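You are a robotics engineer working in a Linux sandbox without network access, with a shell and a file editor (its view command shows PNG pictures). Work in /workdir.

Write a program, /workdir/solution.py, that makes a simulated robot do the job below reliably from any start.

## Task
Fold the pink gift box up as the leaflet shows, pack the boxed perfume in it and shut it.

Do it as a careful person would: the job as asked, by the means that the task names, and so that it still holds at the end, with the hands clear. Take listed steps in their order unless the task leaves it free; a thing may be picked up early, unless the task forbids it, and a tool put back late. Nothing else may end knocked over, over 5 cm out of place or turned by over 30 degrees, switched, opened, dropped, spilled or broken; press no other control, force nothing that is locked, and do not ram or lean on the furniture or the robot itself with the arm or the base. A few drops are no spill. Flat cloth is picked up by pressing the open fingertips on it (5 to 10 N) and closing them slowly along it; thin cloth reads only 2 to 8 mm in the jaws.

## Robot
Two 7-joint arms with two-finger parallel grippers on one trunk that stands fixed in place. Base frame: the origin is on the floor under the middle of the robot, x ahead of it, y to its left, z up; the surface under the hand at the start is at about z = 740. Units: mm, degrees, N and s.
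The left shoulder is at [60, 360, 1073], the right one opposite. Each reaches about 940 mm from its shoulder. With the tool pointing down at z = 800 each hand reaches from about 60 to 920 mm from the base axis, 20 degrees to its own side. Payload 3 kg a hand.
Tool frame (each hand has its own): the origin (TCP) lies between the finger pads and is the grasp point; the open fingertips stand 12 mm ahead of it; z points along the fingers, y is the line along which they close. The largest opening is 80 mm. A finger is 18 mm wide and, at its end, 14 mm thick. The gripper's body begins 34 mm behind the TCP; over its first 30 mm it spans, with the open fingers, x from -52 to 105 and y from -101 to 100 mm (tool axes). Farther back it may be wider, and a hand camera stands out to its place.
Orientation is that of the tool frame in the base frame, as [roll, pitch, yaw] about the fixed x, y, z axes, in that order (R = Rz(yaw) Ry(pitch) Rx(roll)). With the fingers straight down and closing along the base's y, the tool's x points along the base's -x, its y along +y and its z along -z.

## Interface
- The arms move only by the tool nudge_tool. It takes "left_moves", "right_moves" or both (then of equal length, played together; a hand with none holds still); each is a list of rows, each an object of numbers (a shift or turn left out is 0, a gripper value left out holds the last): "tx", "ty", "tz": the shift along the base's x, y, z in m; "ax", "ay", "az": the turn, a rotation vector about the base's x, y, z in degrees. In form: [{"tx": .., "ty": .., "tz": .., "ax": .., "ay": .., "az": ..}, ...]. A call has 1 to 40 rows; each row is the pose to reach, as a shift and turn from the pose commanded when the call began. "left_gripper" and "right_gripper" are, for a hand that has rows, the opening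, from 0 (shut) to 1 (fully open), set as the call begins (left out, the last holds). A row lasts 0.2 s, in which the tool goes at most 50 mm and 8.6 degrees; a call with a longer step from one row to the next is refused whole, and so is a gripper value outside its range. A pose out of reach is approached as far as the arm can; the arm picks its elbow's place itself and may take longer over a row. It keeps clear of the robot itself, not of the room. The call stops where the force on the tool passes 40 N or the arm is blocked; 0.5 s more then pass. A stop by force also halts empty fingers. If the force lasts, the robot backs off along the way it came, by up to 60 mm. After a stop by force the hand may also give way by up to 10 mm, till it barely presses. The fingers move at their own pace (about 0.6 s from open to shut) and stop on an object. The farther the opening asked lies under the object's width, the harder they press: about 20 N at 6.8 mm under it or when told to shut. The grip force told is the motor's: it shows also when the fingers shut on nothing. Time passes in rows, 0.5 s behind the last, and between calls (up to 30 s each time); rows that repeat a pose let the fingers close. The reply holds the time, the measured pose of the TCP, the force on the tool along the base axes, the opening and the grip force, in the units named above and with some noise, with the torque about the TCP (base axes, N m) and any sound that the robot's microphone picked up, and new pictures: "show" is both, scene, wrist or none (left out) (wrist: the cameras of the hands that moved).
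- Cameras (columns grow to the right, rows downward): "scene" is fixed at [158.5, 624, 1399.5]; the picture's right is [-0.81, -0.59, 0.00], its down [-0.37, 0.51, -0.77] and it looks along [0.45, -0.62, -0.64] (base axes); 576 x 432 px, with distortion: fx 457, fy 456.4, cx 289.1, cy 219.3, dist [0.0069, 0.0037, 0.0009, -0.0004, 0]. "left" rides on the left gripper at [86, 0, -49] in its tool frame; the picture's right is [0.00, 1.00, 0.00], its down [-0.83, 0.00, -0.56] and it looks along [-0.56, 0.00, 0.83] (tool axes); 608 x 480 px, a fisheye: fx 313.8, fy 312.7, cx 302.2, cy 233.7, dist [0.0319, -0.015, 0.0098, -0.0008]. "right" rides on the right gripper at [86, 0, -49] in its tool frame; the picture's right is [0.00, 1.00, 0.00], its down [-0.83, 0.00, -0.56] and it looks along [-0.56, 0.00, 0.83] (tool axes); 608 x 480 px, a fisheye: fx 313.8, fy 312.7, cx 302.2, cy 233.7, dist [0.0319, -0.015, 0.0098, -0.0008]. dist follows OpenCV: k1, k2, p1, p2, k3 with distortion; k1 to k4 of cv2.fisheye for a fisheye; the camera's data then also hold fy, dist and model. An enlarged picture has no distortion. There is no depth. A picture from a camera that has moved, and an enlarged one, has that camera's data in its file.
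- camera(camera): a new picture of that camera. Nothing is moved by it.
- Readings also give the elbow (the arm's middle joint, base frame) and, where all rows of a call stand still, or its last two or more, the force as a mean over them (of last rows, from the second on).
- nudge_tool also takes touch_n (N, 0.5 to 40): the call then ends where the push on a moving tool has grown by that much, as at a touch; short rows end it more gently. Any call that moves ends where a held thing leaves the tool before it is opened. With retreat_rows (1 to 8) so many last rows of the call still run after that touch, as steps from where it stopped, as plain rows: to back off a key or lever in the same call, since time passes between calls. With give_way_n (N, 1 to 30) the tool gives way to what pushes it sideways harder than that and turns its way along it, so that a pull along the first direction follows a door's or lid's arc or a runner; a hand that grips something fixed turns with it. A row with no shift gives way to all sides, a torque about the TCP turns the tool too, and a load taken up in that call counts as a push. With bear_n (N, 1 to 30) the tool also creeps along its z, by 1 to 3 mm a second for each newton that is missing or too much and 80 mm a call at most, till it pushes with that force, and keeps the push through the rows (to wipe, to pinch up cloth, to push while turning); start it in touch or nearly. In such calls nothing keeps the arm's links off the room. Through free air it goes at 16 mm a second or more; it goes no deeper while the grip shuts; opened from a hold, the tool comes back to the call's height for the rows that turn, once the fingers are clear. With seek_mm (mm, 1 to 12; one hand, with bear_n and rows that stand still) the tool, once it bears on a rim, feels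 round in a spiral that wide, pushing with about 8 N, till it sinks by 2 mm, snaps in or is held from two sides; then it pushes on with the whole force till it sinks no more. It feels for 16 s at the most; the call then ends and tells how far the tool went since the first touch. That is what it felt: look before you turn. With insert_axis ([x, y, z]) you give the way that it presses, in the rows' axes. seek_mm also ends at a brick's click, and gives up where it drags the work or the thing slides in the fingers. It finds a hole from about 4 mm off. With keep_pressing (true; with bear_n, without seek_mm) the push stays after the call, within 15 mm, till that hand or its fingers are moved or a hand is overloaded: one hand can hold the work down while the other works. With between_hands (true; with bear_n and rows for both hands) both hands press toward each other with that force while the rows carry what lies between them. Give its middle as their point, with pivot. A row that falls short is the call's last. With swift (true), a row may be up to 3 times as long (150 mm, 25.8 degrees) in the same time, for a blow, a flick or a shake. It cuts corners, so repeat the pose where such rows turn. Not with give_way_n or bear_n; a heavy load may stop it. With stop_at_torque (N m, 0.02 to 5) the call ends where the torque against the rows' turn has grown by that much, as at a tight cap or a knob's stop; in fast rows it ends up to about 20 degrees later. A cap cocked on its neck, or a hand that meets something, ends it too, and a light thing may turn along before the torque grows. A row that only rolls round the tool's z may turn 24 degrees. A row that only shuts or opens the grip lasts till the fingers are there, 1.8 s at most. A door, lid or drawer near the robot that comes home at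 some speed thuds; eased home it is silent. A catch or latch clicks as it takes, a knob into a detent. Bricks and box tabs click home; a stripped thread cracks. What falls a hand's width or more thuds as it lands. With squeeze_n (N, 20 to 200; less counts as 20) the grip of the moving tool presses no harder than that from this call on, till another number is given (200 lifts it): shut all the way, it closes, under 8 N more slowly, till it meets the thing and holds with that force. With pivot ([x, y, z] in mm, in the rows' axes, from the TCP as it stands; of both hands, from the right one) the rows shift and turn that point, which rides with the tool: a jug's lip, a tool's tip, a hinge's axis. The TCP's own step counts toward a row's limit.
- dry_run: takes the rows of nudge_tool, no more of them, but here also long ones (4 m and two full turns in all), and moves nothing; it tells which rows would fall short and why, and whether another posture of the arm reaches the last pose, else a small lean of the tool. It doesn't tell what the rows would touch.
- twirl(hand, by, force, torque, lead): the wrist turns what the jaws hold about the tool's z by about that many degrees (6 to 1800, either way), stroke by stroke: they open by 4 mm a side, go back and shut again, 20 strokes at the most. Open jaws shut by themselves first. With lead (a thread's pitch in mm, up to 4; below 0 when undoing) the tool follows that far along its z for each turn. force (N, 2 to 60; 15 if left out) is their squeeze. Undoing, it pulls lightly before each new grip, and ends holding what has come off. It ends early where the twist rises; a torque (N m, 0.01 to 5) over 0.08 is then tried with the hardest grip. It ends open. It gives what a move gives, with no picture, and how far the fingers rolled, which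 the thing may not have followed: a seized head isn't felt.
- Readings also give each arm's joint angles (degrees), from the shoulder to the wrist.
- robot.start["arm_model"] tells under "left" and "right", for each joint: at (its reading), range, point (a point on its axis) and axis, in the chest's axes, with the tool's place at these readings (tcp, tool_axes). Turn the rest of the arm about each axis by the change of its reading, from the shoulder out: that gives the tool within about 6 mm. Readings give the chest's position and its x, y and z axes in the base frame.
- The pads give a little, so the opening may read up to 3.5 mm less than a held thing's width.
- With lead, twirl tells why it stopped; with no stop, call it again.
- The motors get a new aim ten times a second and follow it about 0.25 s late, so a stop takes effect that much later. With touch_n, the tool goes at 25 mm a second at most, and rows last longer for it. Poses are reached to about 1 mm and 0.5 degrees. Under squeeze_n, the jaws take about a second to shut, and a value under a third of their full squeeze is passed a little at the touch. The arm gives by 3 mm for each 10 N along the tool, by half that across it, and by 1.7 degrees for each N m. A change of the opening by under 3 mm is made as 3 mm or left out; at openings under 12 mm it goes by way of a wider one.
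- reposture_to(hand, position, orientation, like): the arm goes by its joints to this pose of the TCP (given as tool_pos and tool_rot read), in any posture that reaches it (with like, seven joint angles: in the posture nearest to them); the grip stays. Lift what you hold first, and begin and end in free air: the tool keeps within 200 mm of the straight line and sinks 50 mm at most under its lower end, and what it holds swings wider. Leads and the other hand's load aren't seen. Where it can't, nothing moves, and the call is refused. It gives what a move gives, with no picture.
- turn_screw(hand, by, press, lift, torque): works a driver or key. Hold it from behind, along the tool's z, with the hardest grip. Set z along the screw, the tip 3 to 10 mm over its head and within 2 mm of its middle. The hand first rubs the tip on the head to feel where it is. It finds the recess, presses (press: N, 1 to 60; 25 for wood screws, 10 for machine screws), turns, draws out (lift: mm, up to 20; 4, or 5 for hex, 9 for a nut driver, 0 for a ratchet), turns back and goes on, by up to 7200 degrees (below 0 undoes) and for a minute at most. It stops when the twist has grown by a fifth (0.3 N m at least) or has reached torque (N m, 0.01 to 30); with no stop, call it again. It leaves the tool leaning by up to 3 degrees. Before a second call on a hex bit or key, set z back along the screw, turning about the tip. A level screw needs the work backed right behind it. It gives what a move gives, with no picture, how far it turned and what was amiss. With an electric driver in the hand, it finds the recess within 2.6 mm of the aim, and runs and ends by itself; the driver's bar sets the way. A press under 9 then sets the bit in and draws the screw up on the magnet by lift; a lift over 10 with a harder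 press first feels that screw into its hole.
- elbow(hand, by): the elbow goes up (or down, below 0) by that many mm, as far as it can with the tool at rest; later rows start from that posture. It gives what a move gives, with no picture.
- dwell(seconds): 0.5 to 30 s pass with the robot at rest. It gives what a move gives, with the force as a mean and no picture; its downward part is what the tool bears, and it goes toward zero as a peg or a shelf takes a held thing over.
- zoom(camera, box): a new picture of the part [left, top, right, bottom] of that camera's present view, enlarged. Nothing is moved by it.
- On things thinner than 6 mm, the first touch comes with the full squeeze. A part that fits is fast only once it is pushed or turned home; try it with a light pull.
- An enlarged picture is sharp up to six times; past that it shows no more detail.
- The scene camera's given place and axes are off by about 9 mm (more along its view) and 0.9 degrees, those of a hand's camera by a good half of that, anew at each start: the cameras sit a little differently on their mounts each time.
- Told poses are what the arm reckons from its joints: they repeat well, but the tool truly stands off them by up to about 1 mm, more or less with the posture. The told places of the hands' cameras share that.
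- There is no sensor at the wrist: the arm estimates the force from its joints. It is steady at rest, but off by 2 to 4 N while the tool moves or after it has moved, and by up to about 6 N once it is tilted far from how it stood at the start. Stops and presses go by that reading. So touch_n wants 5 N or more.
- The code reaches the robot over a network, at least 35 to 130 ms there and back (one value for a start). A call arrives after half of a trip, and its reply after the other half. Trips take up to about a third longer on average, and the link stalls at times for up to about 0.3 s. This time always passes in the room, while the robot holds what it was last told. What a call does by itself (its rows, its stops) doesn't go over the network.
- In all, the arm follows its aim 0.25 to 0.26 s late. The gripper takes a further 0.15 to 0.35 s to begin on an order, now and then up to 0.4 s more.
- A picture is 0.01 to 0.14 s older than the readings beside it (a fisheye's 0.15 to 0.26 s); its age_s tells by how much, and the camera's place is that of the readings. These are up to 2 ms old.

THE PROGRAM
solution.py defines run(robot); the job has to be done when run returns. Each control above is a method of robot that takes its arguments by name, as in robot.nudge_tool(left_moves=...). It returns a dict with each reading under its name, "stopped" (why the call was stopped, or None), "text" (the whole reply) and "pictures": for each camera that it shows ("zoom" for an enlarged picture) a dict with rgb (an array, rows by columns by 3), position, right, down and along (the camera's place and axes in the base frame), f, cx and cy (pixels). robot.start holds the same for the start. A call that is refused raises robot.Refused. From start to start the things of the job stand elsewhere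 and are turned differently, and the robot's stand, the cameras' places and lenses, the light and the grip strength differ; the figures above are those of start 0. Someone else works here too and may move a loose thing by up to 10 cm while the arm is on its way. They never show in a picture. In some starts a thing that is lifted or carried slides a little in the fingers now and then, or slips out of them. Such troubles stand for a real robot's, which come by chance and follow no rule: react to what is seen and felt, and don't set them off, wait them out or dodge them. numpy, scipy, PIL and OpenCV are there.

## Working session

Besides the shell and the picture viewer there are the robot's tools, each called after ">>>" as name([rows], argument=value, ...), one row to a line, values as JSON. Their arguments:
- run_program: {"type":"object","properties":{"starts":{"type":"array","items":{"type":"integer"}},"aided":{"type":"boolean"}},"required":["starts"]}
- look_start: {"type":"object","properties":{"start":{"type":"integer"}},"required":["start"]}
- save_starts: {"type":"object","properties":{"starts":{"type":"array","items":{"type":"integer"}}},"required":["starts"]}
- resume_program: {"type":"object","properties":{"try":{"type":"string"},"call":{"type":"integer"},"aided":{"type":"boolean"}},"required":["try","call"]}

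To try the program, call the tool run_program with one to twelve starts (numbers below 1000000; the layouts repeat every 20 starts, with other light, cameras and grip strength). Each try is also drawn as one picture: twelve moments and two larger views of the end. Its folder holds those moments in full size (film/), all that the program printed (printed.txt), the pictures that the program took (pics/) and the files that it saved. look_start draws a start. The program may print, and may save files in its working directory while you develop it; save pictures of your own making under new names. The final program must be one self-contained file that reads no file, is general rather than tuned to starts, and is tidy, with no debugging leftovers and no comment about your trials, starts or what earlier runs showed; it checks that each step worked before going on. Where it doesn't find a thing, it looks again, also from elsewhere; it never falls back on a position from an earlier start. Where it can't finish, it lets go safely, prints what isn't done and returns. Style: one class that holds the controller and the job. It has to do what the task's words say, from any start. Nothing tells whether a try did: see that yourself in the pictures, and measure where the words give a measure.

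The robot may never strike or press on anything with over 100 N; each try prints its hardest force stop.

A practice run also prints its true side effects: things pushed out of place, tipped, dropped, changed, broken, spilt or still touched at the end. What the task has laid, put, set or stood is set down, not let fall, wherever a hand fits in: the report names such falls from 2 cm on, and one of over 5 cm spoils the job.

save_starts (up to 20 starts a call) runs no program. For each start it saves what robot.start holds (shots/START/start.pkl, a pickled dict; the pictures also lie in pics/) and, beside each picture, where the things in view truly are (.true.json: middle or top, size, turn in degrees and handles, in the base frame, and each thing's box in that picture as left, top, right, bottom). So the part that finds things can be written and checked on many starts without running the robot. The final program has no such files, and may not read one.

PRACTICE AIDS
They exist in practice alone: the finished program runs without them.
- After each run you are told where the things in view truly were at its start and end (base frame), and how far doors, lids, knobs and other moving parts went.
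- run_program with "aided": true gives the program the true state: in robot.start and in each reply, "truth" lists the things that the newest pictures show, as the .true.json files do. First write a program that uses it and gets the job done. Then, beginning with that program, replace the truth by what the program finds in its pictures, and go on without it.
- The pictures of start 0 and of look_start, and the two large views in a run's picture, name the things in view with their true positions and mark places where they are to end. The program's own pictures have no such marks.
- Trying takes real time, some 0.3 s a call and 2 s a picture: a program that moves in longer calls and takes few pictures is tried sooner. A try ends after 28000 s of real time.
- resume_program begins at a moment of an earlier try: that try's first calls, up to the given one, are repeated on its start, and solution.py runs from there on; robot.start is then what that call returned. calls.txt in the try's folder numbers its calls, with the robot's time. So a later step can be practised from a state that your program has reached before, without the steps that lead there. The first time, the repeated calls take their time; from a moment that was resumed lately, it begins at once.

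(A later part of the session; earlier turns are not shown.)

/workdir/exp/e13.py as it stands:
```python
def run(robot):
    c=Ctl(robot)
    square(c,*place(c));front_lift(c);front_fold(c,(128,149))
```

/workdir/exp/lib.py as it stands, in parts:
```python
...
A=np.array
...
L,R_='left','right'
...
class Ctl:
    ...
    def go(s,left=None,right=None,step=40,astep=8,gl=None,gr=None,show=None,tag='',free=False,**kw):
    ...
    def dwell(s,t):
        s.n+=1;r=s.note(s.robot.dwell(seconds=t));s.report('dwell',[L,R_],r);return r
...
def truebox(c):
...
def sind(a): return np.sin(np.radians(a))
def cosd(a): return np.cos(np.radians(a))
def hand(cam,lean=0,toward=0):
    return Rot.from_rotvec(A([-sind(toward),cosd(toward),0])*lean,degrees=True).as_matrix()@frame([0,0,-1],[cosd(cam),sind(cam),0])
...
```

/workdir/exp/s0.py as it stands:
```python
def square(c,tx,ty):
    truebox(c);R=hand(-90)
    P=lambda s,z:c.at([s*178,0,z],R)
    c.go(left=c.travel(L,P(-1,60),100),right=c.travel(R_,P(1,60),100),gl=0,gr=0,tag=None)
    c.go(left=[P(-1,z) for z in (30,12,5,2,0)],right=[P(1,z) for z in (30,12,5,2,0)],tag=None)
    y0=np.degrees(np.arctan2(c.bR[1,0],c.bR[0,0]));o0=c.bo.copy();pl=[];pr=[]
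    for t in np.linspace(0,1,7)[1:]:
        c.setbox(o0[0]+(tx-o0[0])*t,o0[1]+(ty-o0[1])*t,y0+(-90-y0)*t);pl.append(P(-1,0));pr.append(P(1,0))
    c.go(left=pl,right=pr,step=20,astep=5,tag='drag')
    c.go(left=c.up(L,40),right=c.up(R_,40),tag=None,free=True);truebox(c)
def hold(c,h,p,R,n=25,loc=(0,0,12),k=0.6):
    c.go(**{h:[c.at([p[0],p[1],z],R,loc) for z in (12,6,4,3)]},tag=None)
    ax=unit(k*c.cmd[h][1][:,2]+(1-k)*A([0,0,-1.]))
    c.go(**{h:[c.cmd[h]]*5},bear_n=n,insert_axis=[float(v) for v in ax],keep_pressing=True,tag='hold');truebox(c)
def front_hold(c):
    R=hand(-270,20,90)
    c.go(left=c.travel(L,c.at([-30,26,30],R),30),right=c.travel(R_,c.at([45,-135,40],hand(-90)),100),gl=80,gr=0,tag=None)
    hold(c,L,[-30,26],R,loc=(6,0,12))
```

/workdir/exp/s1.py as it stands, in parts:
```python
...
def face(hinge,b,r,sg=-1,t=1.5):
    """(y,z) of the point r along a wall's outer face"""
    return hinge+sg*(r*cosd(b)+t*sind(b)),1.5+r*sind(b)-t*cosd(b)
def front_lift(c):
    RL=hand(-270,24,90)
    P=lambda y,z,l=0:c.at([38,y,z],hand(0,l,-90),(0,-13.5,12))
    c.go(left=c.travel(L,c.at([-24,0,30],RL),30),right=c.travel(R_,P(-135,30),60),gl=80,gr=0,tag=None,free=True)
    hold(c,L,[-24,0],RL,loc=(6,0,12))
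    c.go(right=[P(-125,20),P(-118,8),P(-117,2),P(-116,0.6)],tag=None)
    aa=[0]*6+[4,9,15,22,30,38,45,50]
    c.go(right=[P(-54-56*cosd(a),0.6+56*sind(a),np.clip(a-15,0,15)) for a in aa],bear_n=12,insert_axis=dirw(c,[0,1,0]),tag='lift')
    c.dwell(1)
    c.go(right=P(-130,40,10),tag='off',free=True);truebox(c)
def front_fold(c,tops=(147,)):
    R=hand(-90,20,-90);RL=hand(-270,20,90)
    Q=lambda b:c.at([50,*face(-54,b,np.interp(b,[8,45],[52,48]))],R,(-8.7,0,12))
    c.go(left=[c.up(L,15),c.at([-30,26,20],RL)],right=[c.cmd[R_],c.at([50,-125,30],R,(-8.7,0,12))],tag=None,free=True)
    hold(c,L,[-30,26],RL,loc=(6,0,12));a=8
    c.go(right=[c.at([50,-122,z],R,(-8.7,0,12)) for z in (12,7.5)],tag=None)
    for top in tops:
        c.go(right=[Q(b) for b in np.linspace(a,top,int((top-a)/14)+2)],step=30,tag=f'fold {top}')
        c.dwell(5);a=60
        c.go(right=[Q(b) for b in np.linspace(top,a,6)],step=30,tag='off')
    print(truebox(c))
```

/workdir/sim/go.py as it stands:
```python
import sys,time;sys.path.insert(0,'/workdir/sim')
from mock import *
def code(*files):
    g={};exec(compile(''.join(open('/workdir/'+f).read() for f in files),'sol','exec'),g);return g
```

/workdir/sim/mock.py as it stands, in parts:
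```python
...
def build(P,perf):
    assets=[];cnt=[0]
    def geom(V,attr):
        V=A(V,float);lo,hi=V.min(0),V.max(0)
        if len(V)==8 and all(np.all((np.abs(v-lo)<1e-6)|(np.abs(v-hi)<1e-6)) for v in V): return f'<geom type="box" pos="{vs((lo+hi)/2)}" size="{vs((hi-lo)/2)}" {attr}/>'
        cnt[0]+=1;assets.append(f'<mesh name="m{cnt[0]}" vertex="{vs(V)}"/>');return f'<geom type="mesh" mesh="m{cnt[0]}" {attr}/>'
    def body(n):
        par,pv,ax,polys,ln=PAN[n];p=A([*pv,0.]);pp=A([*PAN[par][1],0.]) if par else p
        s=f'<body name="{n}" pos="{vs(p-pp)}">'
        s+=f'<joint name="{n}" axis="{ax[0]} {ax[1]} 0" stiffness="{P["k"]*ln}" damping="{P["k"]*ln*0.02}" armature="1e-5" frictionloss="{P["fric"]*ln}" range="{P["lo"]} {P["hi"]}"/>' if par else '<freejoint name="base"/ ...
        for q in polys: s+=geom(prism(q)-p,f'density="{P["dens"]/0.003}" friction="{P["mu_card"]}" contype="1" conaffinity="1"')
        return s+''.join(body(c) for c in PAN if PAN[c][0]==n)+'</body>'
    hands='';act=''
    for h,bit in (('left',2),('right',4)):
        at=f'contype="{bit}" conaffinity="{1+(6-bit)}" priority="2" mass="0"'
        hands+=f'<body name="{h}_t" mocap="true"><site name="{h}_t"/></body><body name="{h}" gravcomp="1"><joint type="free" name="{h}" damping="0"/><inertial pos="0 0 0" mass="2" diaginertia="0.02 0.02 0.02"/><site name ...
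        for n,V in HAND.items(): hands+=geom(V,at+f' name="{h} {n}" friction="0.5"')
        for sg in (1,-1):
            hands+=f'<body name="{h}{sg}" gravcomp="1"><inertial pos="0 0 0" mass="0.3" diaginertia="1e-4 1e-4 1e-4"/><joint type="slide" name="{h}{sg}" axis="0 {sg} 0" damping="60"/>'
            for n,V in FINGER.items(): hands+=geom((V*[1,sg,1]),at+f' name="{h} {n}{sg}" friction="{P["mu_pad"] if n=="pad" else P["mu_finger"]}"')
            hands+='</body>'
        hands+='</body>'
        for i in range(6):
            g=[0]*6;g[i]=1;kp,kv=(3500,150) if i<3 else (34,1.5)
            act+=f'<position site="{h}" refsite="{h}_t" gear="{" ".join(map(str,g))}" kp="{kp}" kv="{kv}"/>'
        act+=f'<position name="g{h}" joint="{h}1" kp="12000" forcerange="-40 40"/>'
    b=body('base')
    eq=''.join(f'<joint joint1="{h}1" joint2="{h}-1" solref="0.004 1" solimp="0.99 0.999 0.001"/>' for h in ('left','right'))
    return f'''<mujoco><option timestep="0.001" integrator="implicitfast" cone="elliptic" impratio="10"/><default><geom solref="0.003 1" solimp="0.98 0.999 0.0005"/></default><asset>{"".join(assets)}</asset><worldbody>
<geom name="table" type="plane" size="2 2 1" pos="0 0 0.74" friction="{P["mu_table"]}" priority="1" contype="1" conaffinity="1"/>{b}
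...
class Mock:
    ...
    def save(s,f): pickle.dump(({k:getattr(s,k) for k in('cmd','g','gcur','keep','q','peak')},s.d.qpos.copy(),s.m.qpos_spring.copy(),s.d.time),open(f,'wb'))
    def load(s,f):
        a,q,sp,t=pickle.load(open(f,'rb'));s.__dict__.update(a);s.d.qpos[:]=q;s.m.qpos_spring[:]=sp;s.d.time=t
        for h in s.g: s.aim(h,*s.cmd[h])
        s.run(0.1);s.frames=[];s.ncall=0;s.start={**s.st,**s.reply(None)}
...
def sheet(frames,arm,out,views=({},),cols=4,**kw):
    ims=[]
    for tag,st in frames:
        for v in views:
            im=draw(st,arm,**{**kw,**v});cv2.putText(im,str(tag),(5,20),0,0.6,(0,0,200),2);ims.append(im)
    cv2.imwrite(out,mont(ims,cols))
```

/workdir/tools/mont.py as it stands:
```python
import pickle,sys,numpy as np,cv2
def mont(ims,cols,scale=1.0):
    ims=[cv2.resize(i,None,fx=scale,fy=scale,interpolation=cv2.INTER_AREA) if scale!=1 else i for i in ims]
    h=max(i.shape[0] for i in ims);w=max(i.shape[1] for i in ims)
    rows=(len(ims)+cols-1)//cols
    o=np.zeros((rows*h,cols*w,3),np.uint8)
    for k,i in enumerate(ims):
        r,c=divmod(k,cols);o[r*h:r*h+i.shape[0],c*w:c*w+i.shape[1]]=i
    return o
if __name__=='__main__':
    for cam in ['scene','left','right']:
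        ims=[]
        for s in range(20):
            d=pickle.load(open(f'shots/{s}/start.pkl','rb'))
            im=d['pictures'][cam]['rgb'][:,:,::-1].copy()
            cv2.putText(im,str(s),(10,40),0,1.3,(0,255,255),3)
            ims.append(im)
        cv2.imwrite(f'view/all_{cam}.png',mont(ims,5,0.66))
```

>>> run_program(starts=[0,7,5], aided=true)

```text
start 0: the program ran to its end; ended at 50 s after 22 calls; force stops 0; side effects: gift box is still touched; picture: runs/020_start0/film.png
truly, at the start (base frame, mm): pink gift box middle [532.0, 153.0, 741.0], turned -80.0 degrees; boxed perfume middle [581.0, -165.0, 756.0], turned 160.0 degrees; pink gift box inside top [536.0, 154.0, 743.0], turned -80.0 degrees; pink gift box left wall top middle [505.0, 301.0, 741.0], turned to 0.0 degrees (shut 90.0, open 0.0); pink gift box left outer wall middle [511.0, 269.0, 741.0], turned to -0.0 degrees (shut 90.0, open 0.0); pink gift box left front ear middle [432.0, 245.0, 741.0], turned to -0.0 degrees (shut 90.0, open 0.0); pink gift box left inner wall middle [499.0, 332.0, 741.0], turned to 0.0 degrees (shut 90.0, open 0.0); pink gift box left back ear middle [593.0, 275.0, 741.0], turned to 0.0 degrees (shut 90.0, open 0.0); pink gift box front wall middle [451.0, 138.0, 741.0], turned to 0.0 degrees (shut 90.0, open 0.0); pink gift box back wall middle [614.0, 168.0, 741.0], turned to -0.0 degrees (shut 90.0, open 0.0); pink gift box left lid wing middle [677.0, 280.0, 741.0], turned to 0.0 degrees (shut 90.0, open 0.0); pink gift box lid middle [694.0, 183.0, 741.0], turned to -0.0 degrees (shut 90.0, open 0.0); pink gift box right front ear middle [472.0, 32.0, 741.0], turned to -0.0 degrees (shut 90.0, open 0.0); pink gift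 box right outer wall middle [553.0, 38.0, 741.0], turned to -0.0 degrees (shut 90.0, open 0.0); pink gift box right back ear middle [632.0, 61.0, 741.0], turned to 0.0 degrees (shut 90.0, open 0.0); pink gift box right wall top middle [559.0, 6.0, 741.0], turned to 0.0 degrees (shut 90.0, open 0.0)
truly, at the end (base frame, mm): pink gift box middle [520.0, 154.0, 741.0], turned -86.0 degrees; boxed perfume middle [581.0, -165.0, 756.0], turned 160.0 degrees; pink gift box inside top [524.0, 155.0, 743.0], turned -86.0 degrees; pink gift box front wall middle [463.0, 151.0, 770.0], turned to 84.5 degrees (shut 90.0, open 0.0); pink gift box back wall middle [603.0, 160.0, 741.0], turned to 0.0 degrees (shut 90.0, open 0.0); pink gift box right front ear middle [467.0, 42.0, 769.0], turned to -7.9 degrees (shut 90.0, open 0.0); pink gift box left outer wall middle [512.0, 272.0, 742.0], turned to 0.0 degrees (shut 90.0, open 0.0); pink gift box left back ear middle [594.0, 268.0, 742.0], turned to 0.0 degrees (shut 90.0, open 0.0); pink gift box left front ear middle [453.0, 259.0, 769.0], turned to -7.9 degrees (shut 90.0, open 0.0); pink gift box left wall top middle [510.0, 304.0, 742.0], turned to -0.1 degrees (shut 90.0, open 0.0); pink gift box right outer wall middle [528.0, 37.0, 742.0], turned to 0.0 degrees (shut 90.0, open 0.0); pink gift box lid middle [684.0, 165.0, 742.0], turned to -0.0 degrees (shut 90.0, open 0.0); pink gift box right wall top middle [530.0, 5.0, 742.0], turned to -0.0 degrees (shut 90.0, open 0.0); pink gift box right back ear middle [609.0, 51.0, 742.0], turned to 0.0 degrees (shut 90.0, open 0.0); pink gift box left inner wall middle [508.0, 336.0, 742.0], turned to 0.1 degrees (shut 90.0, open 0.0); pink gift box left lid wing middle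 [678.0, 263.0, 742.0], turned to 0.0 degrees (shut 90.0, open 0.0)
truly, parts that move: pink gift box left wall top turns from 90 (shut) to 0 (open) degrees: 0 at the start, -0.1 to 0 on the way, -0.1 at the end; pink gift box left outer wall turns from 90 (shut) to 0 (open) degrees: -0 at the start, -0 to -0 on the way, 0 at the end; pink gift box left front ear turns from 90 (shut) to 0 (open) degrees: -0 at the start, -21.5 to -0 on the way, -7.9 at the end; pink gift box left inner wall turns from 90 (shut) to 0 (open) degrees: 0 at the start, 0 to 0.1 on the way, 0.1 at the end; pink gift box left back ear turns from 90 (shut) to 0 (open) degrees: 0 at the start, 0 to 0 on the way, 0 at the end; pink gift box front wall turns from 90 (shut) to 0 (open) degrees: 0 at the start, 0 to 144.1 on the way, 84.5 at the end; pink gift box back wall turns from 90 (shut) to 0 (open) degrees: -0 at the start, -0 to -0 on the way, 0 at the end; pink gift box left lid wing turns from 90 (shut) to 0 (open) degrees: 0 at the start, 0 to 0 on the way, 0 at the end
[3] drag t=6 L p=-177,0,15 e=0.9,0.3,3.1 F=1,-1,8 o=0 R p=178,1,15 e=0.1,0.6,2.9 F=2,1,7 o=0 |  | 516,154,742 -87 0
[8] hold t=16 L p=-25,-1,17 e=0.0,0.0,0.0 F=-3,-4,25 o=80 |  | 516,154,741 -87 0
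[10] lift t=21 R p=37,-102,52 e=0.0,0.0,0.0 F=0,-1,1 o=0 | F=16 | 521,155,741 -86 0
[11] dwell t=23 L p=-24,3,17 e=0.4,3.3,-0.3 F=-1,3,24 o=80 R p=38,-103,52 e=0.3,-0.3,-0.5 F=1,-1,0 o=0 | F=16 | 521,155,741 -86 0
[12] off t=24 R p=39,-145,49 e=0.9,0.3,-0.6 F=2,-0,0 o=0 | F=16 | 521,155,741 -86 0
  OFF left [ -2.3  -0.7 -10.9] 0 
[15] hold t=30 L p=-30,25,17 e=0.0,0.0,0.0 F=-1,-4,25 o=80 | F=16 | 520,155,741 -86 0
[17] fold 128 t=33 R p=49,-40,49 e=-0.7,-2.1,0.4 F=1,-4,1 o=0 | F=126 | 520,154,741 -86 0
[18] dwell t=39 L p=-30,26,17 e=0.1,0.3,-0.1 F=-1,-4,27 o=80 R p=49,-40,49 e=-0.7,-2.0,0.4 F=1,-3,0 o=0 | F=126 | 520,154,741 -86 0
[19] off t=41 R p=50,-92,51 e=-0.3,-0.5,0.2 F=0,0,-1 o=0 | F=72 | 520,154,741 -86 0
[20] fold 149 t=43 R p=49,-30,40 e=-1.4,-3.6,4.4 F=2,-9,10 o=0 | F=142 lfe=-12 rfe=-12 | 520,154,741 -86 0
[21] dwell t=48 L p=-30,27,17 e=0.1,0.5,-0.1 F=-1,-4,27 o=80 R p=49,-28,39 e=-1.2,-2.1,2.8 F=0,-6,8 o=0 | F=144 lfe=-22 rfe=-22 | 520,154,741 -86 0
[22] off t=50 R p=50,-92,51 e=-0.1,-0.5,0.3 F=0,-0,-2 o=0 | F=84 lfe=-8 rfe=-8 | 520,154,741 -86 0
[520.2 154.3 -86.3]

start 7: the program ran to its end; ended at 51 s after 22 calls; force stops 2, the hardest at 46 N; side effects: gift box is still touched; picture: runs/020_start7/film.png
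truly, at the start (base frame, mm): pink gift box middle [431.0, 168.0, 741.0], turned -133.0 degrees; boxed perfume middle [458.0, -166.0, 756.0], turned -88.0 degrees; pink gift box inside top [434.0, 165.0, 743.0], turned -133.0 degrees; pink gift box right lid wing middle [483.0, -17.0, 741.0], turned to 0.0 degrees (shut 90.0, open 0.0); pink gift box tuck flap middle [607.0, 1.0, 741.0], turned to -0.0 degrees (shut 90.0, open 0.0); pink gift box left front ear middle [446.0, 303.0, 741.0], turned to -0.0 degrees (shut 90.0, open 0.0); pink gift box lid middle [550.0, 55.0, 741.0], turned to -0.0 degrees (shut 90.0, open 0.0); pink gift box right back ear middle [416.0, 33.0, 741.0], turned to 0.0 degrees (shut 90.0, open 0.0); pink gift box front wall middle [371.0, 224.0, 741.0], turned to 0.0 degrees (shut 90.0, open 0.0); pink gift box left outer wall middle [512.0, 253.0, 741.0], turned to -0.0 degrees (shut 90.0, open 0.0); pink gift box left wall top middle [534.0, 277.0, 741.0], turned to 0.0 degrees (shut 90.0, open 0.0); pink gift box left inner wall middle [556.0, 300.0, 741.0], turned to 0.0 degrees (shut 90.0, open 0.0); pink gift box back wall middle [491.0, 110.0, 741.0], turned to -0.0 degrees (shut 90.0, open 0.0); pink gift box left back ear middle [565.0, 191.0, 741.0], turned to 0.0 degrees (shut 90.0, open 0.0); pink gift box right front ear middle [297.0, 145.0, 741.0], turned to -0.0 degrees (shut 90.0, open 0.0); pink gift box right wall top middle [328.0, 59.0, 741.0], turned to 0.0 degrees (shut 90.0, open 0.0)
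truly, at the end (base frame, mm): pink gift box middle [417.0, 171.0, 741.0], turned -102.0 degrees; boxed perfume middle [458.0, -166.0, 756.0], turned -88.0 degrees; pink gift box inside top [421.0, 170.0, 743.0], turned -102.0 degrees; pink gift box back wall middle [499.0, 154.0, 741.0], turned to 0.0 degrees (shut 90.0, open 0.0); pink gift box front wall middle [336.0, 188.0, 742.0], turned to 0.0 degrees (shut 90.0, open 0.0); pink gift box right front ear middle [315.0, 82.0, 742.0], turned to 0.0 degrees (shut 90.0, open 0.0); pink gift box left outer wall middle [442.0, 286.0, 742.0], turned to 0.0 degrees (shut 90.0, open 0.0); pink gift box left back ear middle [520.0, 260.0, 742.0], turned to 0.0 degrees (shut 90.0, open 0.0); pink gift box left wall top middle [449.0, 318.0, 742.0], turned to -0.1 degrees (shut 90.0, open 0.0); pink gift box left front ear middle [360.0, 294.0, 742.0], turned to 0.0 degrees (shut 90.0, open 0.0); pink gift box right outer wall middle [393.0, 56.0, 742.0], turned to 0.0 degrees (shut 90.0, open 0.0); pink gift box lid middle [578.0, 137.0, 741.0], turned to -0.0 degrees (shut 90.0, open 0.0); pink gift box right back ear middle [474.0, 48.0, 742.0], turned to 0.0 degrees (shut 90.0, open 0.0); pink gift box left inner wall middle [455.0, 349.0, 742.0], turned to 0.1 degrees (shut 90.0, open 0.0); pink gift box right wall top middle [386.0, 25.0, 742.0], turned to -0.0 degrees (shut 90.0, open 0.0); pink gift box left lid wing middle [599.0, 233.0, 742.0], turned to 0.0 degrees (shut 90.0, open 0.0)
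truly, parts that move: pink gift box right lid wing turns from 90 (shut) to 0 (open) degrees: 0 at the start, 0 to 0 on the way, 0 at the end; pink gift box tuck flap turns from 90 (shut) to 0 (open) degrees: -0 at the start, -0 to -0 on the way, -0 at the end; pink gift box left front ear turns from 90 (shut) to 0 (open) degrees: -0 at the start, -0 to -0 on the way, 0 at the end; pink gift box lid turns from 90 (shut) to 0 (open) degrees: -0 at the start, -0 to -0 on the way, -0 at the end; pink gift box right back ear turns from 90 (shut) to 0 (open) degrees: 0 at the start, 0 to 0 on the way, 0 at the end; pink gift box front wall turns from 90 (shut) to 0 (open) degrees: 0 at the start, 0 to 0 on the way, 0 at the end; pink gift box left outer wall turns from 90 (shut) to 0 (open) degrees: -0 at the start, -0 to -0 on the way, 0 at the end; pink gift box left wall top turns from 90 (shut) to 0 (open) degrees: 0 at the start, -0.1 to 0 on the way, -0.1 at the end
[3] drag t=8 L p=-175,36,16 e=0.0,0.0,0.0 F=2,-1,2 o=0 R p=176,-25,15 e=0.0,0.0,0.0 F=1,1,4 o=10 STOP stopped in row 11 (right hand): the force on the tool passed its limit at 40 N (the readings are from after th |  | 413,171,742 -103 0
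[8] hold t=18 L p=-24,-1,17 e=0.0,0.0,0.0 F=0,-4,27 o=80 |  | 413,172,741 -103 0
[10] lift t=21 R p=39,-125,13 e=0.0,0.0,0.0 F=1,3,0 o=0 STOP stopped in row 2 (left hand): the force on the tool passed its limit at 46 N (the readings are from after the  |  | 417,171,741 -102 0
[11] dwell t=23 L p=-24,0,18 e=-0.0,0.6,0.4 F=2,1,4 o=80 R p=39,-126,13 e=-0.2,-0.6,0.0 F=1,2,0 o=0 |  | 417,171,741 -102 0
[12] off t=24 R p=38,-145,50 e=-0.3,0.1,0.2 F=0,1,-2 o=0 |  | 417,171,741 -102 0
[15] hold t=30 L p=-30,24,17 e=0.0,0.0,0.0 F=-2,-5,26 o=80 |  | 417,171,741 -102 0
[17] fold 128 t=34 R p=50,-38,48 e=-0.2,-0.4,-0.0 F=-0,1,-1 o=0 |  | 417,171,741 -102 0
[18] dwell t=39 L p=-30,24,17 e=-0.0,0.1,0.0 F=-2,-5,26 o=80 R p=50,-38,49 e=-0.3,-0.5,0.2 F=-0,1,-1 o=0 |  | 417,171,741 -102 0
[19] off t=41 R p=50,-92,51 e=-0.0,-0.2,-0.0 F=-0,2,-2 o=0 |  | 417,171,741 -102 0
  OFF right [-11.8   2.8  12.9] 0 
[20] fold 149 t=43 R p=50,-38,49 e=-0.3,-12.1,12.9 F=-0,1,-2 o=0 |  | 417,171,741 -102 0
[21] dwell t=49 L p=-30,25,17 e=0.1,0.2,0.0 F=-2,-5,26 o=80 R p=50,-38,49 e=-0.2,-12.4,12.9 F=-0,1,-2 o=0 |  | 417,171,741 -102 0
  OFF right [-12.1   2.   12.3] 0 
[22] off t=51 R p=51,-104,63 e=0.5,-12.2,12.3 F=1,2,-1 o=0 |  | 417,171,741 -102 0
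[ 417.4  171.  -102.1]

start 5: the program ran to its end; ended at 53 s after 22 calls; force stops 0; side effects: gift box is still touched; picture: runs/020_start5/film.png
truly, at the start (base frame, mm): pink gift box middle [534.0, 7.0, 741.0], turned -116.0 degrees; boxed perfume middle [543.0, -266.0, 756.0], turned -115.0 degrees; pink gift box inside top [537.0, 5.0, 743.0], turned -116.0 degrees; pink gift box left inner wall middle [612.0, 171.0, 741.0], turned to 0.0 degrees (shut 90.0, open 0.0); pink gift box left wall top middle [598.0, 142.0, 741.0], turned to 0.0 degrees (shut 90.0, open 0.0); pink gift box left outer wall middle [584.0, 113.0, 741.0], turned to -0.0 degrees (shut 90.0, open 0.0); pink gift box left back ear middle [654.0, 70.0, 741.0], turned to 0.0 degrees (shut 90.0, open 0.0); pink gift box left front ear middle [507.0, 140.0, 741.0], turned to -0.0 degrees (shut 90.0, open 0.0); pink gift box left lid wing middle [725.0, 25.0, 741.0], turned to 0.0 degrees (shut 90.0, open 0.0); pink gift box back wall middle [609.0, -29.0, 741.0], turned to -0.0 degrees (shut 90.0, open 0.0); pink gift box front wall middle [459.0, 43.0, 741.0], turned to 0.0 degrees (shut 90.0, open 0.0); gift box leaflet middle [913.0, 93.0, 873.0], turned -82.0 degrees; pink gift box right inner wall middle [455.0, -157.0, 741.0], turned to 0.0 degrees (shut 90.0, open 0.0); pink gift box right back ear middle [560.0, -126.0, 741.0], turned to 0.0 degrees (shut 90.0, open 0.0); pink gift box right wall top middle [469.0, -128.0, 741.0], turned to 0.0 degrees (shut 90.0, open 0.0); pink gift box lid middle [682.0, -64.0, 741.0], turned to -0.0 degrees (shut 90.0, open 0.0)
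truly, at the end (base frame, mm): pink gift box middle [508.0, 51.0, 741.0], turned -92.0 degrees; boxed perfume middle [543.0, -266.0, 756.0], turned -115.0 degrees; pink gift box inside top [512.0, 51.0, 743.0], turned -92.0 degrees; pink gift box front wall middle [451.0, 53.0, 770.0], turned to 83.9 degrees (shut 90.0, open 0.0); pink gift box back wall middle [591.0, 48.0, 741.0], turned to 0.0 degrees (shut 90.0, open 0.0); pink gift box right front ear middle [445.0, -55.0, 769.0], turned to -6.1 degrees (shut 90.0, open 0.0); pink gift box left outer wall middle [512.0, 169.0, 742.0], turned to 0.0 degrees (shut 90.0, open 0.0); pink gift box left back ear middle [593.0, 157.0, 742.0], turned to 0.0 degrees (shut 90.0, open 0.0); pink gift box left front ear middle [452.0, 161.0, 769.0], turned to -6.1 degrees (shut 90.0, open 0.0); pink gift box left wall top middle [513.0, 201.0, 742.0], turned to -0.0 degrees (shut 90.0, open 0.0); pink gift box right outer wall middle [504.0, -66.0, 742.0], turned to 0.0 degrees (shut 90.0, open 0.0); pink gift box lid middle [672.0, 46.0, 741.0], turned to -0.0 degrees (shut 90.0, open 0.0); pink gift box right wall top middle [503.0, -99.0, 742.0], turned to -0.0 degrees (shut 90.0, open 0.0); pink gift box right back ear middle [586.0, -60.0, 742.0], turned to 0.0 degrees (shut 90.0, open 0.0); pink gift box left inner wall middle [514.0, 233.0, 742.0], turned to 0.0 degrees (shut 90.0, open 0.0); pink gift box left lid wing middle [676.0, 144.0, 742.0], turned to 0.0 degrees (shut 90.0, open 0.0)
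truly, parts that move: pink gift box left inner wall turns from 90 (shut) to 0 (open) degrees: 0 at the start, 0 to 0 on the way, 0 at the end; pink gift box left wall top turns from 90 (shut) to 0 (open) degrees: 0 at the start, 0 to 0 on the way, -0 at the end; pink gift box left outer wall turns from 90 (shut) to 0 (open) degrees: -0 at the start, -0 to -0 on the way, 0 at the end; pink gift box left back ear turns from 90 (shut) to 0 (open) degrees: 0 at the start, 0 to 0 on the way, 0 at the end; pink gift box left front ear turns from 90 (shut) to 0 (open) degrees: -0 at the start, -18.7 to -0 on the way, -6.1 at the end; pink gift box left lid wing turns from 90 (shut) to 0 (open) degrees: 0 at the start, 0 to 0 on the way, 0 at the end; pink gift box back wall turns from 90 (shut) to 0 (open) degrees: -0 at the start, -0 to -0 on the way, 0 at the end; pink gift box front wall turns from 90 (shut) to 0 (open) degrees: 0 at the start, 0 to 143.1 on the way, 83.9 at the end
[3] drag t=8 L p=-178,0,14 e=0.2,0.2,2.1 F=-0,2,7 o=0 R p=179,0,16 e=0.7,0.1,3.6 F=6,-1,10 o=0 |  | 501,52,742 -93 0
[8] hold t=18 L p=-23,0,19 e=0.0,0.0,0.0 F=-3,-5,26 o=80 |  | 501,52,741 -93 0
[10] lift t=23 R p=39,-102,52 e=0.0,0.0,0.0 F=2,-3,1 o=0 | F=46 | 508,52,741 -92 0
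[11] dwell t=25 L p=-23,4,19 e=0.2,4.3,-0.1 F=-1,6,25 o=80 R p=39,-102,52 e=0.0,0.0,0.0 F=2,-3,1 o=0 | F=46 | 508,52,741 -92 0
[12] off t=26 R p=38,-143,50 e=0.5,2.6,0.4 F=-0,1,-2 o=0 | F=21 | 508,52,741 -92 0
  OFF left [ -2.6   0.9 -11.3] 0 
[15] hold t=32 L p=-30,24,18 e=0.0,0.0,0.0 F=-4,-6,26 o=80 | F=21 | 505,53,741 -93 0
[17] fold 128 t=36 R p=49,-39,50 e=-0.5,-1.4,1.1 F=-1,-1,2 o=0 | F=123 | 508,51,741 -92 0
[18] dwell t=42 L p=-29,28,18 e=0.8,1.2,0.0 F=-3,-4,26 o=80 R p=50,-39,50 e=-0.4,-1.3,1.1 F=-2,-0,1 o=0 | F=123 | 508,51,741 -92 0
[19] off t=43 R p=50,-92,50 e=0.1,-0.5,-0.2 F=1,3,0 o=0 | F=71 | 508,51,741 -92 0
[20] fold 149 t=46 R p=49,-28,40 e=-0.6,-2.5,3.8 F=2,-6,10 o=0 | F=141 lfe=-12 rfe=-12 | 508,51,741 -92 0
[21] dwell t=51 L p=-29,29,18 e=0.9,1.4,0.0 F=-3,-4,25 o=80 R p=49,-27,38 e=-0.6,-1.5,2.7 F=1,-4,7 o=0 | F=143 lfe=-19 rfe=-19 | 508,51,741 -92 0
[22] off t=53 R p=50,-92,50 e=0.4,0.0,-0.2 F=-1,2,-0 o=0 | F=84 lfe=-6 rfe=-6 | 508,51,741 -92 0
[508.1  51.1 -92. ]
```

```bash
cd /workdir && ls runs/020_start7/film; cat runs/020_start7/calls.txt | head -5; grep -n STOP runs/020_start7/printed.txt | cut -c1-400; python3 - <<'EOF'
import sys;sys.path.insert(0,'tools')
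from mont import mont
import cv2,glob
f=sorted(glob.glob('runs/020_start7/film/*'))
cv2.imwrite('view/a.png',mont([cv2.imread(x) for x in f[:6]],3))
EOF
```

```text
00_0s.png
01_5s.png
02_5s.png
03_14s.png
04_20s.png
05_27s.png
06_27s.png
07_34s.png
08_39s.png
09_49s.png
10_49s.png
11_51s.png
1 3.4 s nudge_tool
2 5.2 s nudge_tool
3 8.0 s nudge_tool
4 9.0 s nudge_tool
5 14.4 s nudge_tool
1:[3] drag t=8 L p=-175,36,16 e=0.0,0.0,0.0 F=2,-1,2 o=0 R p=176,-25,15 e=0.0,0.0,0.0 F=1,1,4 o=10 STOP stopped in row 11 (right hand): the force on the tool passed its limit at 40 N (the readings are from after th |  | 413,171,742 -103 0
3:[10] lift t=21 R p=39,-125,13 e=0.0,0.0,0.0 F=1,3,0 o=0 STOP stopped in row 2 (left hand): the force on the tool passed its limit at 46 N (the readings are from after the  |  | 417,171,741 -102 0
```

View /workdir/view/a.png

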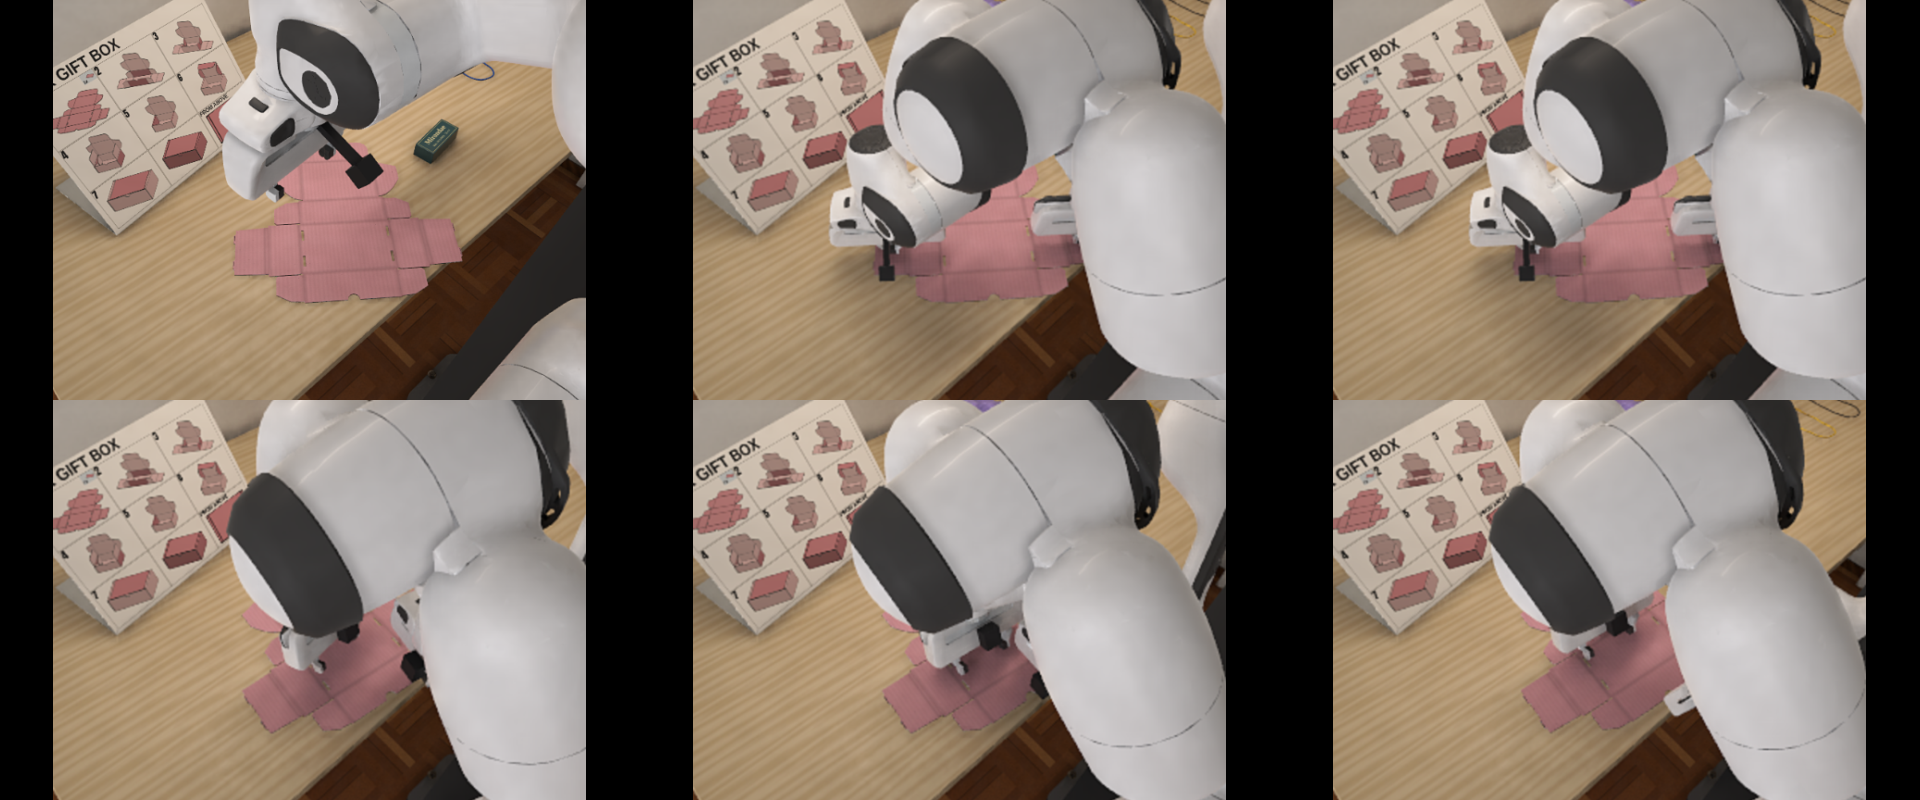

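```bash
cd /workdir && python3 - <<'EOF'
s=open('exp/s1.py').read()
s=s.replace("for z in (12,7.5)]","for z in (12,7.5)]").replace("P(-117,2),P(-116,0.6)],tag=None)","P(-117,2),P(-116,0.6),P(-113,0.6),P(-111,0.6),P(-111,0.6)],tag=None)")
s=s.replace("P(-54-56*cosd(a),0.6+56*sind(a),np.clip(a-15,0,15)) for a in aa],bear_n=12","P(-54-57*cosd(a),0.6+57*sind(a),np.clip(a-15,0,15)) for a in aa],bear_n=10")
s=s.replace("c.go(left=[c.up(L,15),","c.go(left=[c.up(L,25),")
open('exp/s1.py','w').write(s)
EOF
cat > exp/s2.py <<'EOF'
def back_lift(c):
    RH=hand(-90,15,-90);R=hand(-90)
    P=lambda x,a:c.at([x,54+178*cosd(a),0.6+178*sind(a)],R,(0,13.5*np.sign(R[0,1]),12))
    c.go(left=c.up(L,60),right=c.up(R_,80),tag=None,free=True);truebox(c)
    c.go(left=c.travel(L,P(-80,8),90),gl=0,tag=None,free=True)
    c.go(right=c.travel(R_,c.at([10,-8,30],RH),110),gr=80,tag=None,free=True)
    hold(c,R_,[10,-8],RH,n=28,loc=(6,0,12))
    c.go(left=[P(-78,3),P(-77,0.6),P(-76,0)]+[P(-66,0)]*3,tag='pre')
    c.go(left=[P(-66,a) for a in (2,5,9,14,20)],tag='lift')
    c.go(left=[P(-66,a) for a in range(28,109,10)],tag='lift');c.dwell(1.5)
    c.go(left=[P(-66,a) for a in (95,80,68)]+[P(-100,68)],tag='off',free=True);print(truebox(c))
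def back_fold(c,top=149):
    RH=hand(0);R=hand(-90,30,90)
    c.go(right=c.travel(R_,c.at([184,0,30],RH),90),gr=66,tag=None,free=True);truebox(c)
    hold(c,R_,[184,0],RH,n=28)
    Q=lambda b,r:c.at([-10,*face(54,b,r,1)],R,(8.7,0,12))
    p=Q(45,235)
    c.go(left=[(A([*c.cmd[L][0][:2],740+230.]),c.cmd[L][1]),(A([*p[0][:2],740+230.]),p[1]),p,Q(45,198)],tag='behind',free=True)
    c.go(left=[Q(b,198) for b in (55,65,75,85,95,105)],tag='push')
    c.go(left=[Q(b,r) for b,r in ((112,170),(118,140),(122,110),(125,80),(128,60),(132,48))],step=20,tag='down')
    c.go(left=[Q(b,48) for b in np.linspace(136,top,4)],tag='over');c.dwell(5)
    c.go(left=[Q(b,r) for b,r in ((135,48),(120,50),(105,60),(90,80),(75,90))],tag='off',free=True);print(truebox(c))
EOF
cat > exp/e14.py <<'EOF'
def run(robot):
    c=Ctl(robot);truebox(c)
    back_lift(c);back_fold(c)
EOF
cat > /tmp/a.py <<'EOF'
import sys;sys.path.insert(0,'/workdir/sim')
from go import *
m=Mock(0,mu_finger=0.6);code('exp/lib.py','exp/s0.py','exp/s1.py','exp/e13.py')['run'](m);m.save('/tmp/st1.pkl')
EOF
cat > /tmp/t.py <<'EOF'
import sys;sys.path.insert(0,'/workdir/sim')
from go import *
m=Mock(0,mu_finger=0.6);m.load('/tmp/st1.pkl');code('exp/lib.py','exp/s0.py','exp/s1.py','exp/s2.py','exp/e14.py')['run'](m)
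sheet(m.frames[5:],m.arm,'view/a.png',cols=5,az=170,el=15,dist=1100,at=(0,60,100),size=(380,330))
EOF
python3 /tmp/a.py | tail -3 | cut -c1-200; time python3 /tmp/t.py | cut -c1-200
```

```text
    !! {'arms close': (9, 10, 7)}
[22] off t=50 R p=50,-92,51 e=0.0,0.0,0.0 F=0,0,0 o=0 | F=4 | 512,155,741 -88 0
[511.9 154.8 -88.6]
[6] hold t=63 R p=10,-5,17 e=0.0,0.0,0.0 F=0,-3,28 o=80 | F=4 | 512,155,741 -88 0
[7] pre t=65 L p=-81,233,13 e=-1.7,0.6,0.1 F=-6,2,0 o=-1 | F=4 | 512,154,741 -89 0
[8] lift t=67 L p=-81,221,73 e=-1.0,-0.2,-0.5 F=-4,-1,-2 o=-1 | F=4 B=14 LID=9 TUCK=1 | 512,154,741 -90 0
    !! {'arms close': (-12, 7, 5)}
[9] lift t=69 L p=-80,-1,182 e=-0.0,0.2,0.2 F=-0,1,1 o=0 | F=4 B=9 LID=1 | 513,154,741 -90 0
[10] dwell t=70 L p=-80,-1,182 e=-0.1,0.1,0.2 F=-0,0,1 o=0 R p=11,-4,17 e=0.6,0.8,0.0 F=2,-1,28 o=80 | F=4 B=9 LID=1 | 513,154,741 -90 0
    !! {'arms close': (-1, 7, 5)}
[11] off t=72 L p=-113,121,178 e=0.0,0.0,0.0 F=0,0,0 o=-0 | F=4 B=9 LID=1 | 513,154,741 -90 0
[512.8 153.7 -89.9]
  OFF right [ 1.   0.  -8.1] 0 
[14] hold t=79 R p=184,0,15 e=0.0,0.0,0.0 F=0,0,28 o=66 | F=4 B=9 LID=1 | 513,153,742 -90 0
    !! {'left unreachable': '23 0 [ 11.  67.   7.  33.   1. 109.  16.]'}
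[15] behind t=82 L p=-10,209,146 e=-0.0,0.0,0.0 F=0,0,0 o=-0 | F=4 B=9 LID=1 | 513,153,742 -90 0
[16] push t=84 L p=-10,18,199 e=-0.0,0.0,-0.0 F=0,0,0 o=-0 | F=4 B=9 LID=1 | 513,153,742 -90 0
[17] down t=86 L p=-10,37,44 e=-0.0,-0.0,-0.0 F=0,0,0 o=0 | F=4 B=9 LID=1 | 513,153,742 -90 0
[18] over t=88 L p=-10,27,34 e=-0.0,-0.0,-0.0 F=0,0,0 o=-0 | F=4 B=9 LID=1 | 513,153,742 -90 0
[19] dwell t=93 L p=-10,27,34 e=-0.0,-0.0,-0.0 F=0,0,0 o=0 R p=184,-0,15 e=-0.0,-0.0,-0.0 F=0,0,28 o=66 | F=4 B=9 LID=1 | 513,153,742 -90 0
[20] off t=94 L p=-10,92,94 e=-0.0,-0.0,-0.0 F=0,0,0 o=0 | F=4 B=9 LID=1 | 513,153,742 -90 0
[512.9 153.3 -89.9]
real	0m7.053s
user	0m7.195s
sys	0m0.055s
```

```bash
cd /workdir && sed -i 's/impratio="10"\/>/impratio="10" noslip_iterations="4"\/>/' sim/mock.py && python3 - <<'EOF'
s=open('exp/s2.py').read()
a=s.index("def back_fold")
s=s[:a]+'''def back_fold(c,top=149):
    RH=hand(0)
    c.go(right=c.travel(R_,c.at([184,0,30],RH),90),gr=66,tag=None,free=True);truebox(c)
    hold(c,R_,[184,0],RH,n=28)
    Q=lambda b,r,l:c.at([-10,*face(54,b,r,1)],hand(-90,l,90),(8.7,0,12))
    p=Q(46,205,0)
    c.go(left=[(A([*c.cmd[L][0][:2],740+230.]),c.cmd[L][1]),(A([*p[0][:2],740+230.]),p[1]),p],tag='behind',free=True)
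    c.go(left=[Q(b,200,max(0,b-60)*0.6) for b in (55,65,75,85,95,105)],tag='push')
    c.go(left=[Q(b,r,32) for b,r in ((112,170),(118,140),(123,110),(127,80),(130,60),(133,48))],step=20,tag='down')
    c.go(left=[Q(b,48,32) for b in np.linspace(136,top,4)],tag='over');c.dwell(5)
    c.go(left=[Q(b,r,32) for b,r in ((135,48),(122,60),(115,100),(105,140),(90,190),(75,205))],tag='off',free=True);print(truebox(c))
'''
s=s.replace("RH=hand(-90,15,-90)","RH=hand(-90,20,-90)").replace("c.at([10,-8,30],RH)","c.at([25,-2,30],RH)").replace("hold(c,R_,[10,-8]","hold(c,R_,[25,-2]").replace("(0,13.5*np.sign(R[0,1]),12)","(0,(13.5+15)*np.sign(R[0,1]),12)").replace("P(-80,8),90),gl=0","P(-80,8),90),gl=30")
open('exp/s2.py','w').write(s)
EOF
python3 /tmp/a.py | tail -3 | cut -c1-200; time python3 /tmp/t.py | cut -c1-200
```

```text
    !! {'arms close': (10, 10, 7)}
[22] off t=50 R p=50,-92,51 e=0.0,0.0,0.0 F=0,0,0 o=0 | F=4 | 510,155,741 -89 0
[510.1 154.8 -88.8]
[6] hold t=63 R p=25,-0,17 e=0.0,0.0,0.0 F=-0,-4,28 o=80 | F=4 | 510,155,741 -89 0
[7] pre t=65 L p=-97,233,13 e=-2.0,1.0,0.1 F=-7,4,1 o=29 | F=4 | 511,154,741 -89 0
[8] lift t=67 L p=-96,221,73 e=-1.4,0.1,-0.4 F=-5,0,-1 o=29 | F=4 B=14 LID=10 TUCK=1 | 511,154,741 -90 0
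    !! {'arms close': (11, 7, 5)}
[9] lift t=69 L p=-95,-1,182 e=-0.0,0.0,0.0 F=0,0,0 o=30 | F=4 B=9 LID=1 | 512,154,741 -90 0
[10] dwell t=70 L p=-95,-1,182 e=-0.0,0.0,-0.0 F=0,0,0 o=30 R p=26,1,17 e=1.0,1.2,0.0 F=3,-0,29 o=80 | F=4 B=9 LID=1 | 512,154,741 -90 0
    !! {'arms close': (21, 7, 5)}
[11] off t=72 L p=-128,121,178 e=0.0,0.0,0.0 F=0,0,0 o=30 | F=4 B=10 LID=1 | 512,154,741 -90 0
[512.5 153.8 -89.8]
  OFF right [ 1.3  0.  -8.2] 0 
[14] hold t=79 R p=184,-0,15 e=0.0,0.0,0.0 F=0,-0,28 o=66 | F=4 B=10 LID=1 | 512,153,742 -90 0
[15] behind t=82 L p=-10,206,160 e=-0.0,-0.0,0.0 F=0,0,0 o=30 | F=4 B=10 LID=1 | 512,153,742 -90 0
[16] push t=83 L p=-10,17,202 e=-0.0,0.0,-0.0 F=0,0,0 o=30 | F=4 B=10 LID=1 rt=-1 | 512,153,742 -90 0
[17] down t=86 L p=-10,36,43 e=-0.0,-0.0,-0.0 F=0,0,0 o=30 | F=4 B=10 LID=1 rt=-1 | 512,153,742 -90 0
[18] over t=88 L p=-10,27,33 e=-0.0,0.0,-0.0 F=0,0,0 o=30 | F=4 B=10 LID=1 rt=-1 | 512,153,742 -90 0
[19] dwell t=93 L p=-10,27,33 e=-0.0,-0.0,-0.0 F=0,0,0 o=30 R p=184,-0,15 e=0.0,-0.1,-0.0 F=0,-0,28 o=66 | F=4 B=10 LID=1 rt=-1 | 512,153,742 -90 0
[20] off t=95 L p=-10,122,205 e=-0.0,-0.0,-0.0 F=0,0,0 o=30 | F=4 B=10 LID=1 rt=-1 | 512,153,742 -90 0
[512.5 153.4 -89.8]
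real	0m21.688s
user	0m21.850s
sys	0m0.040s
```

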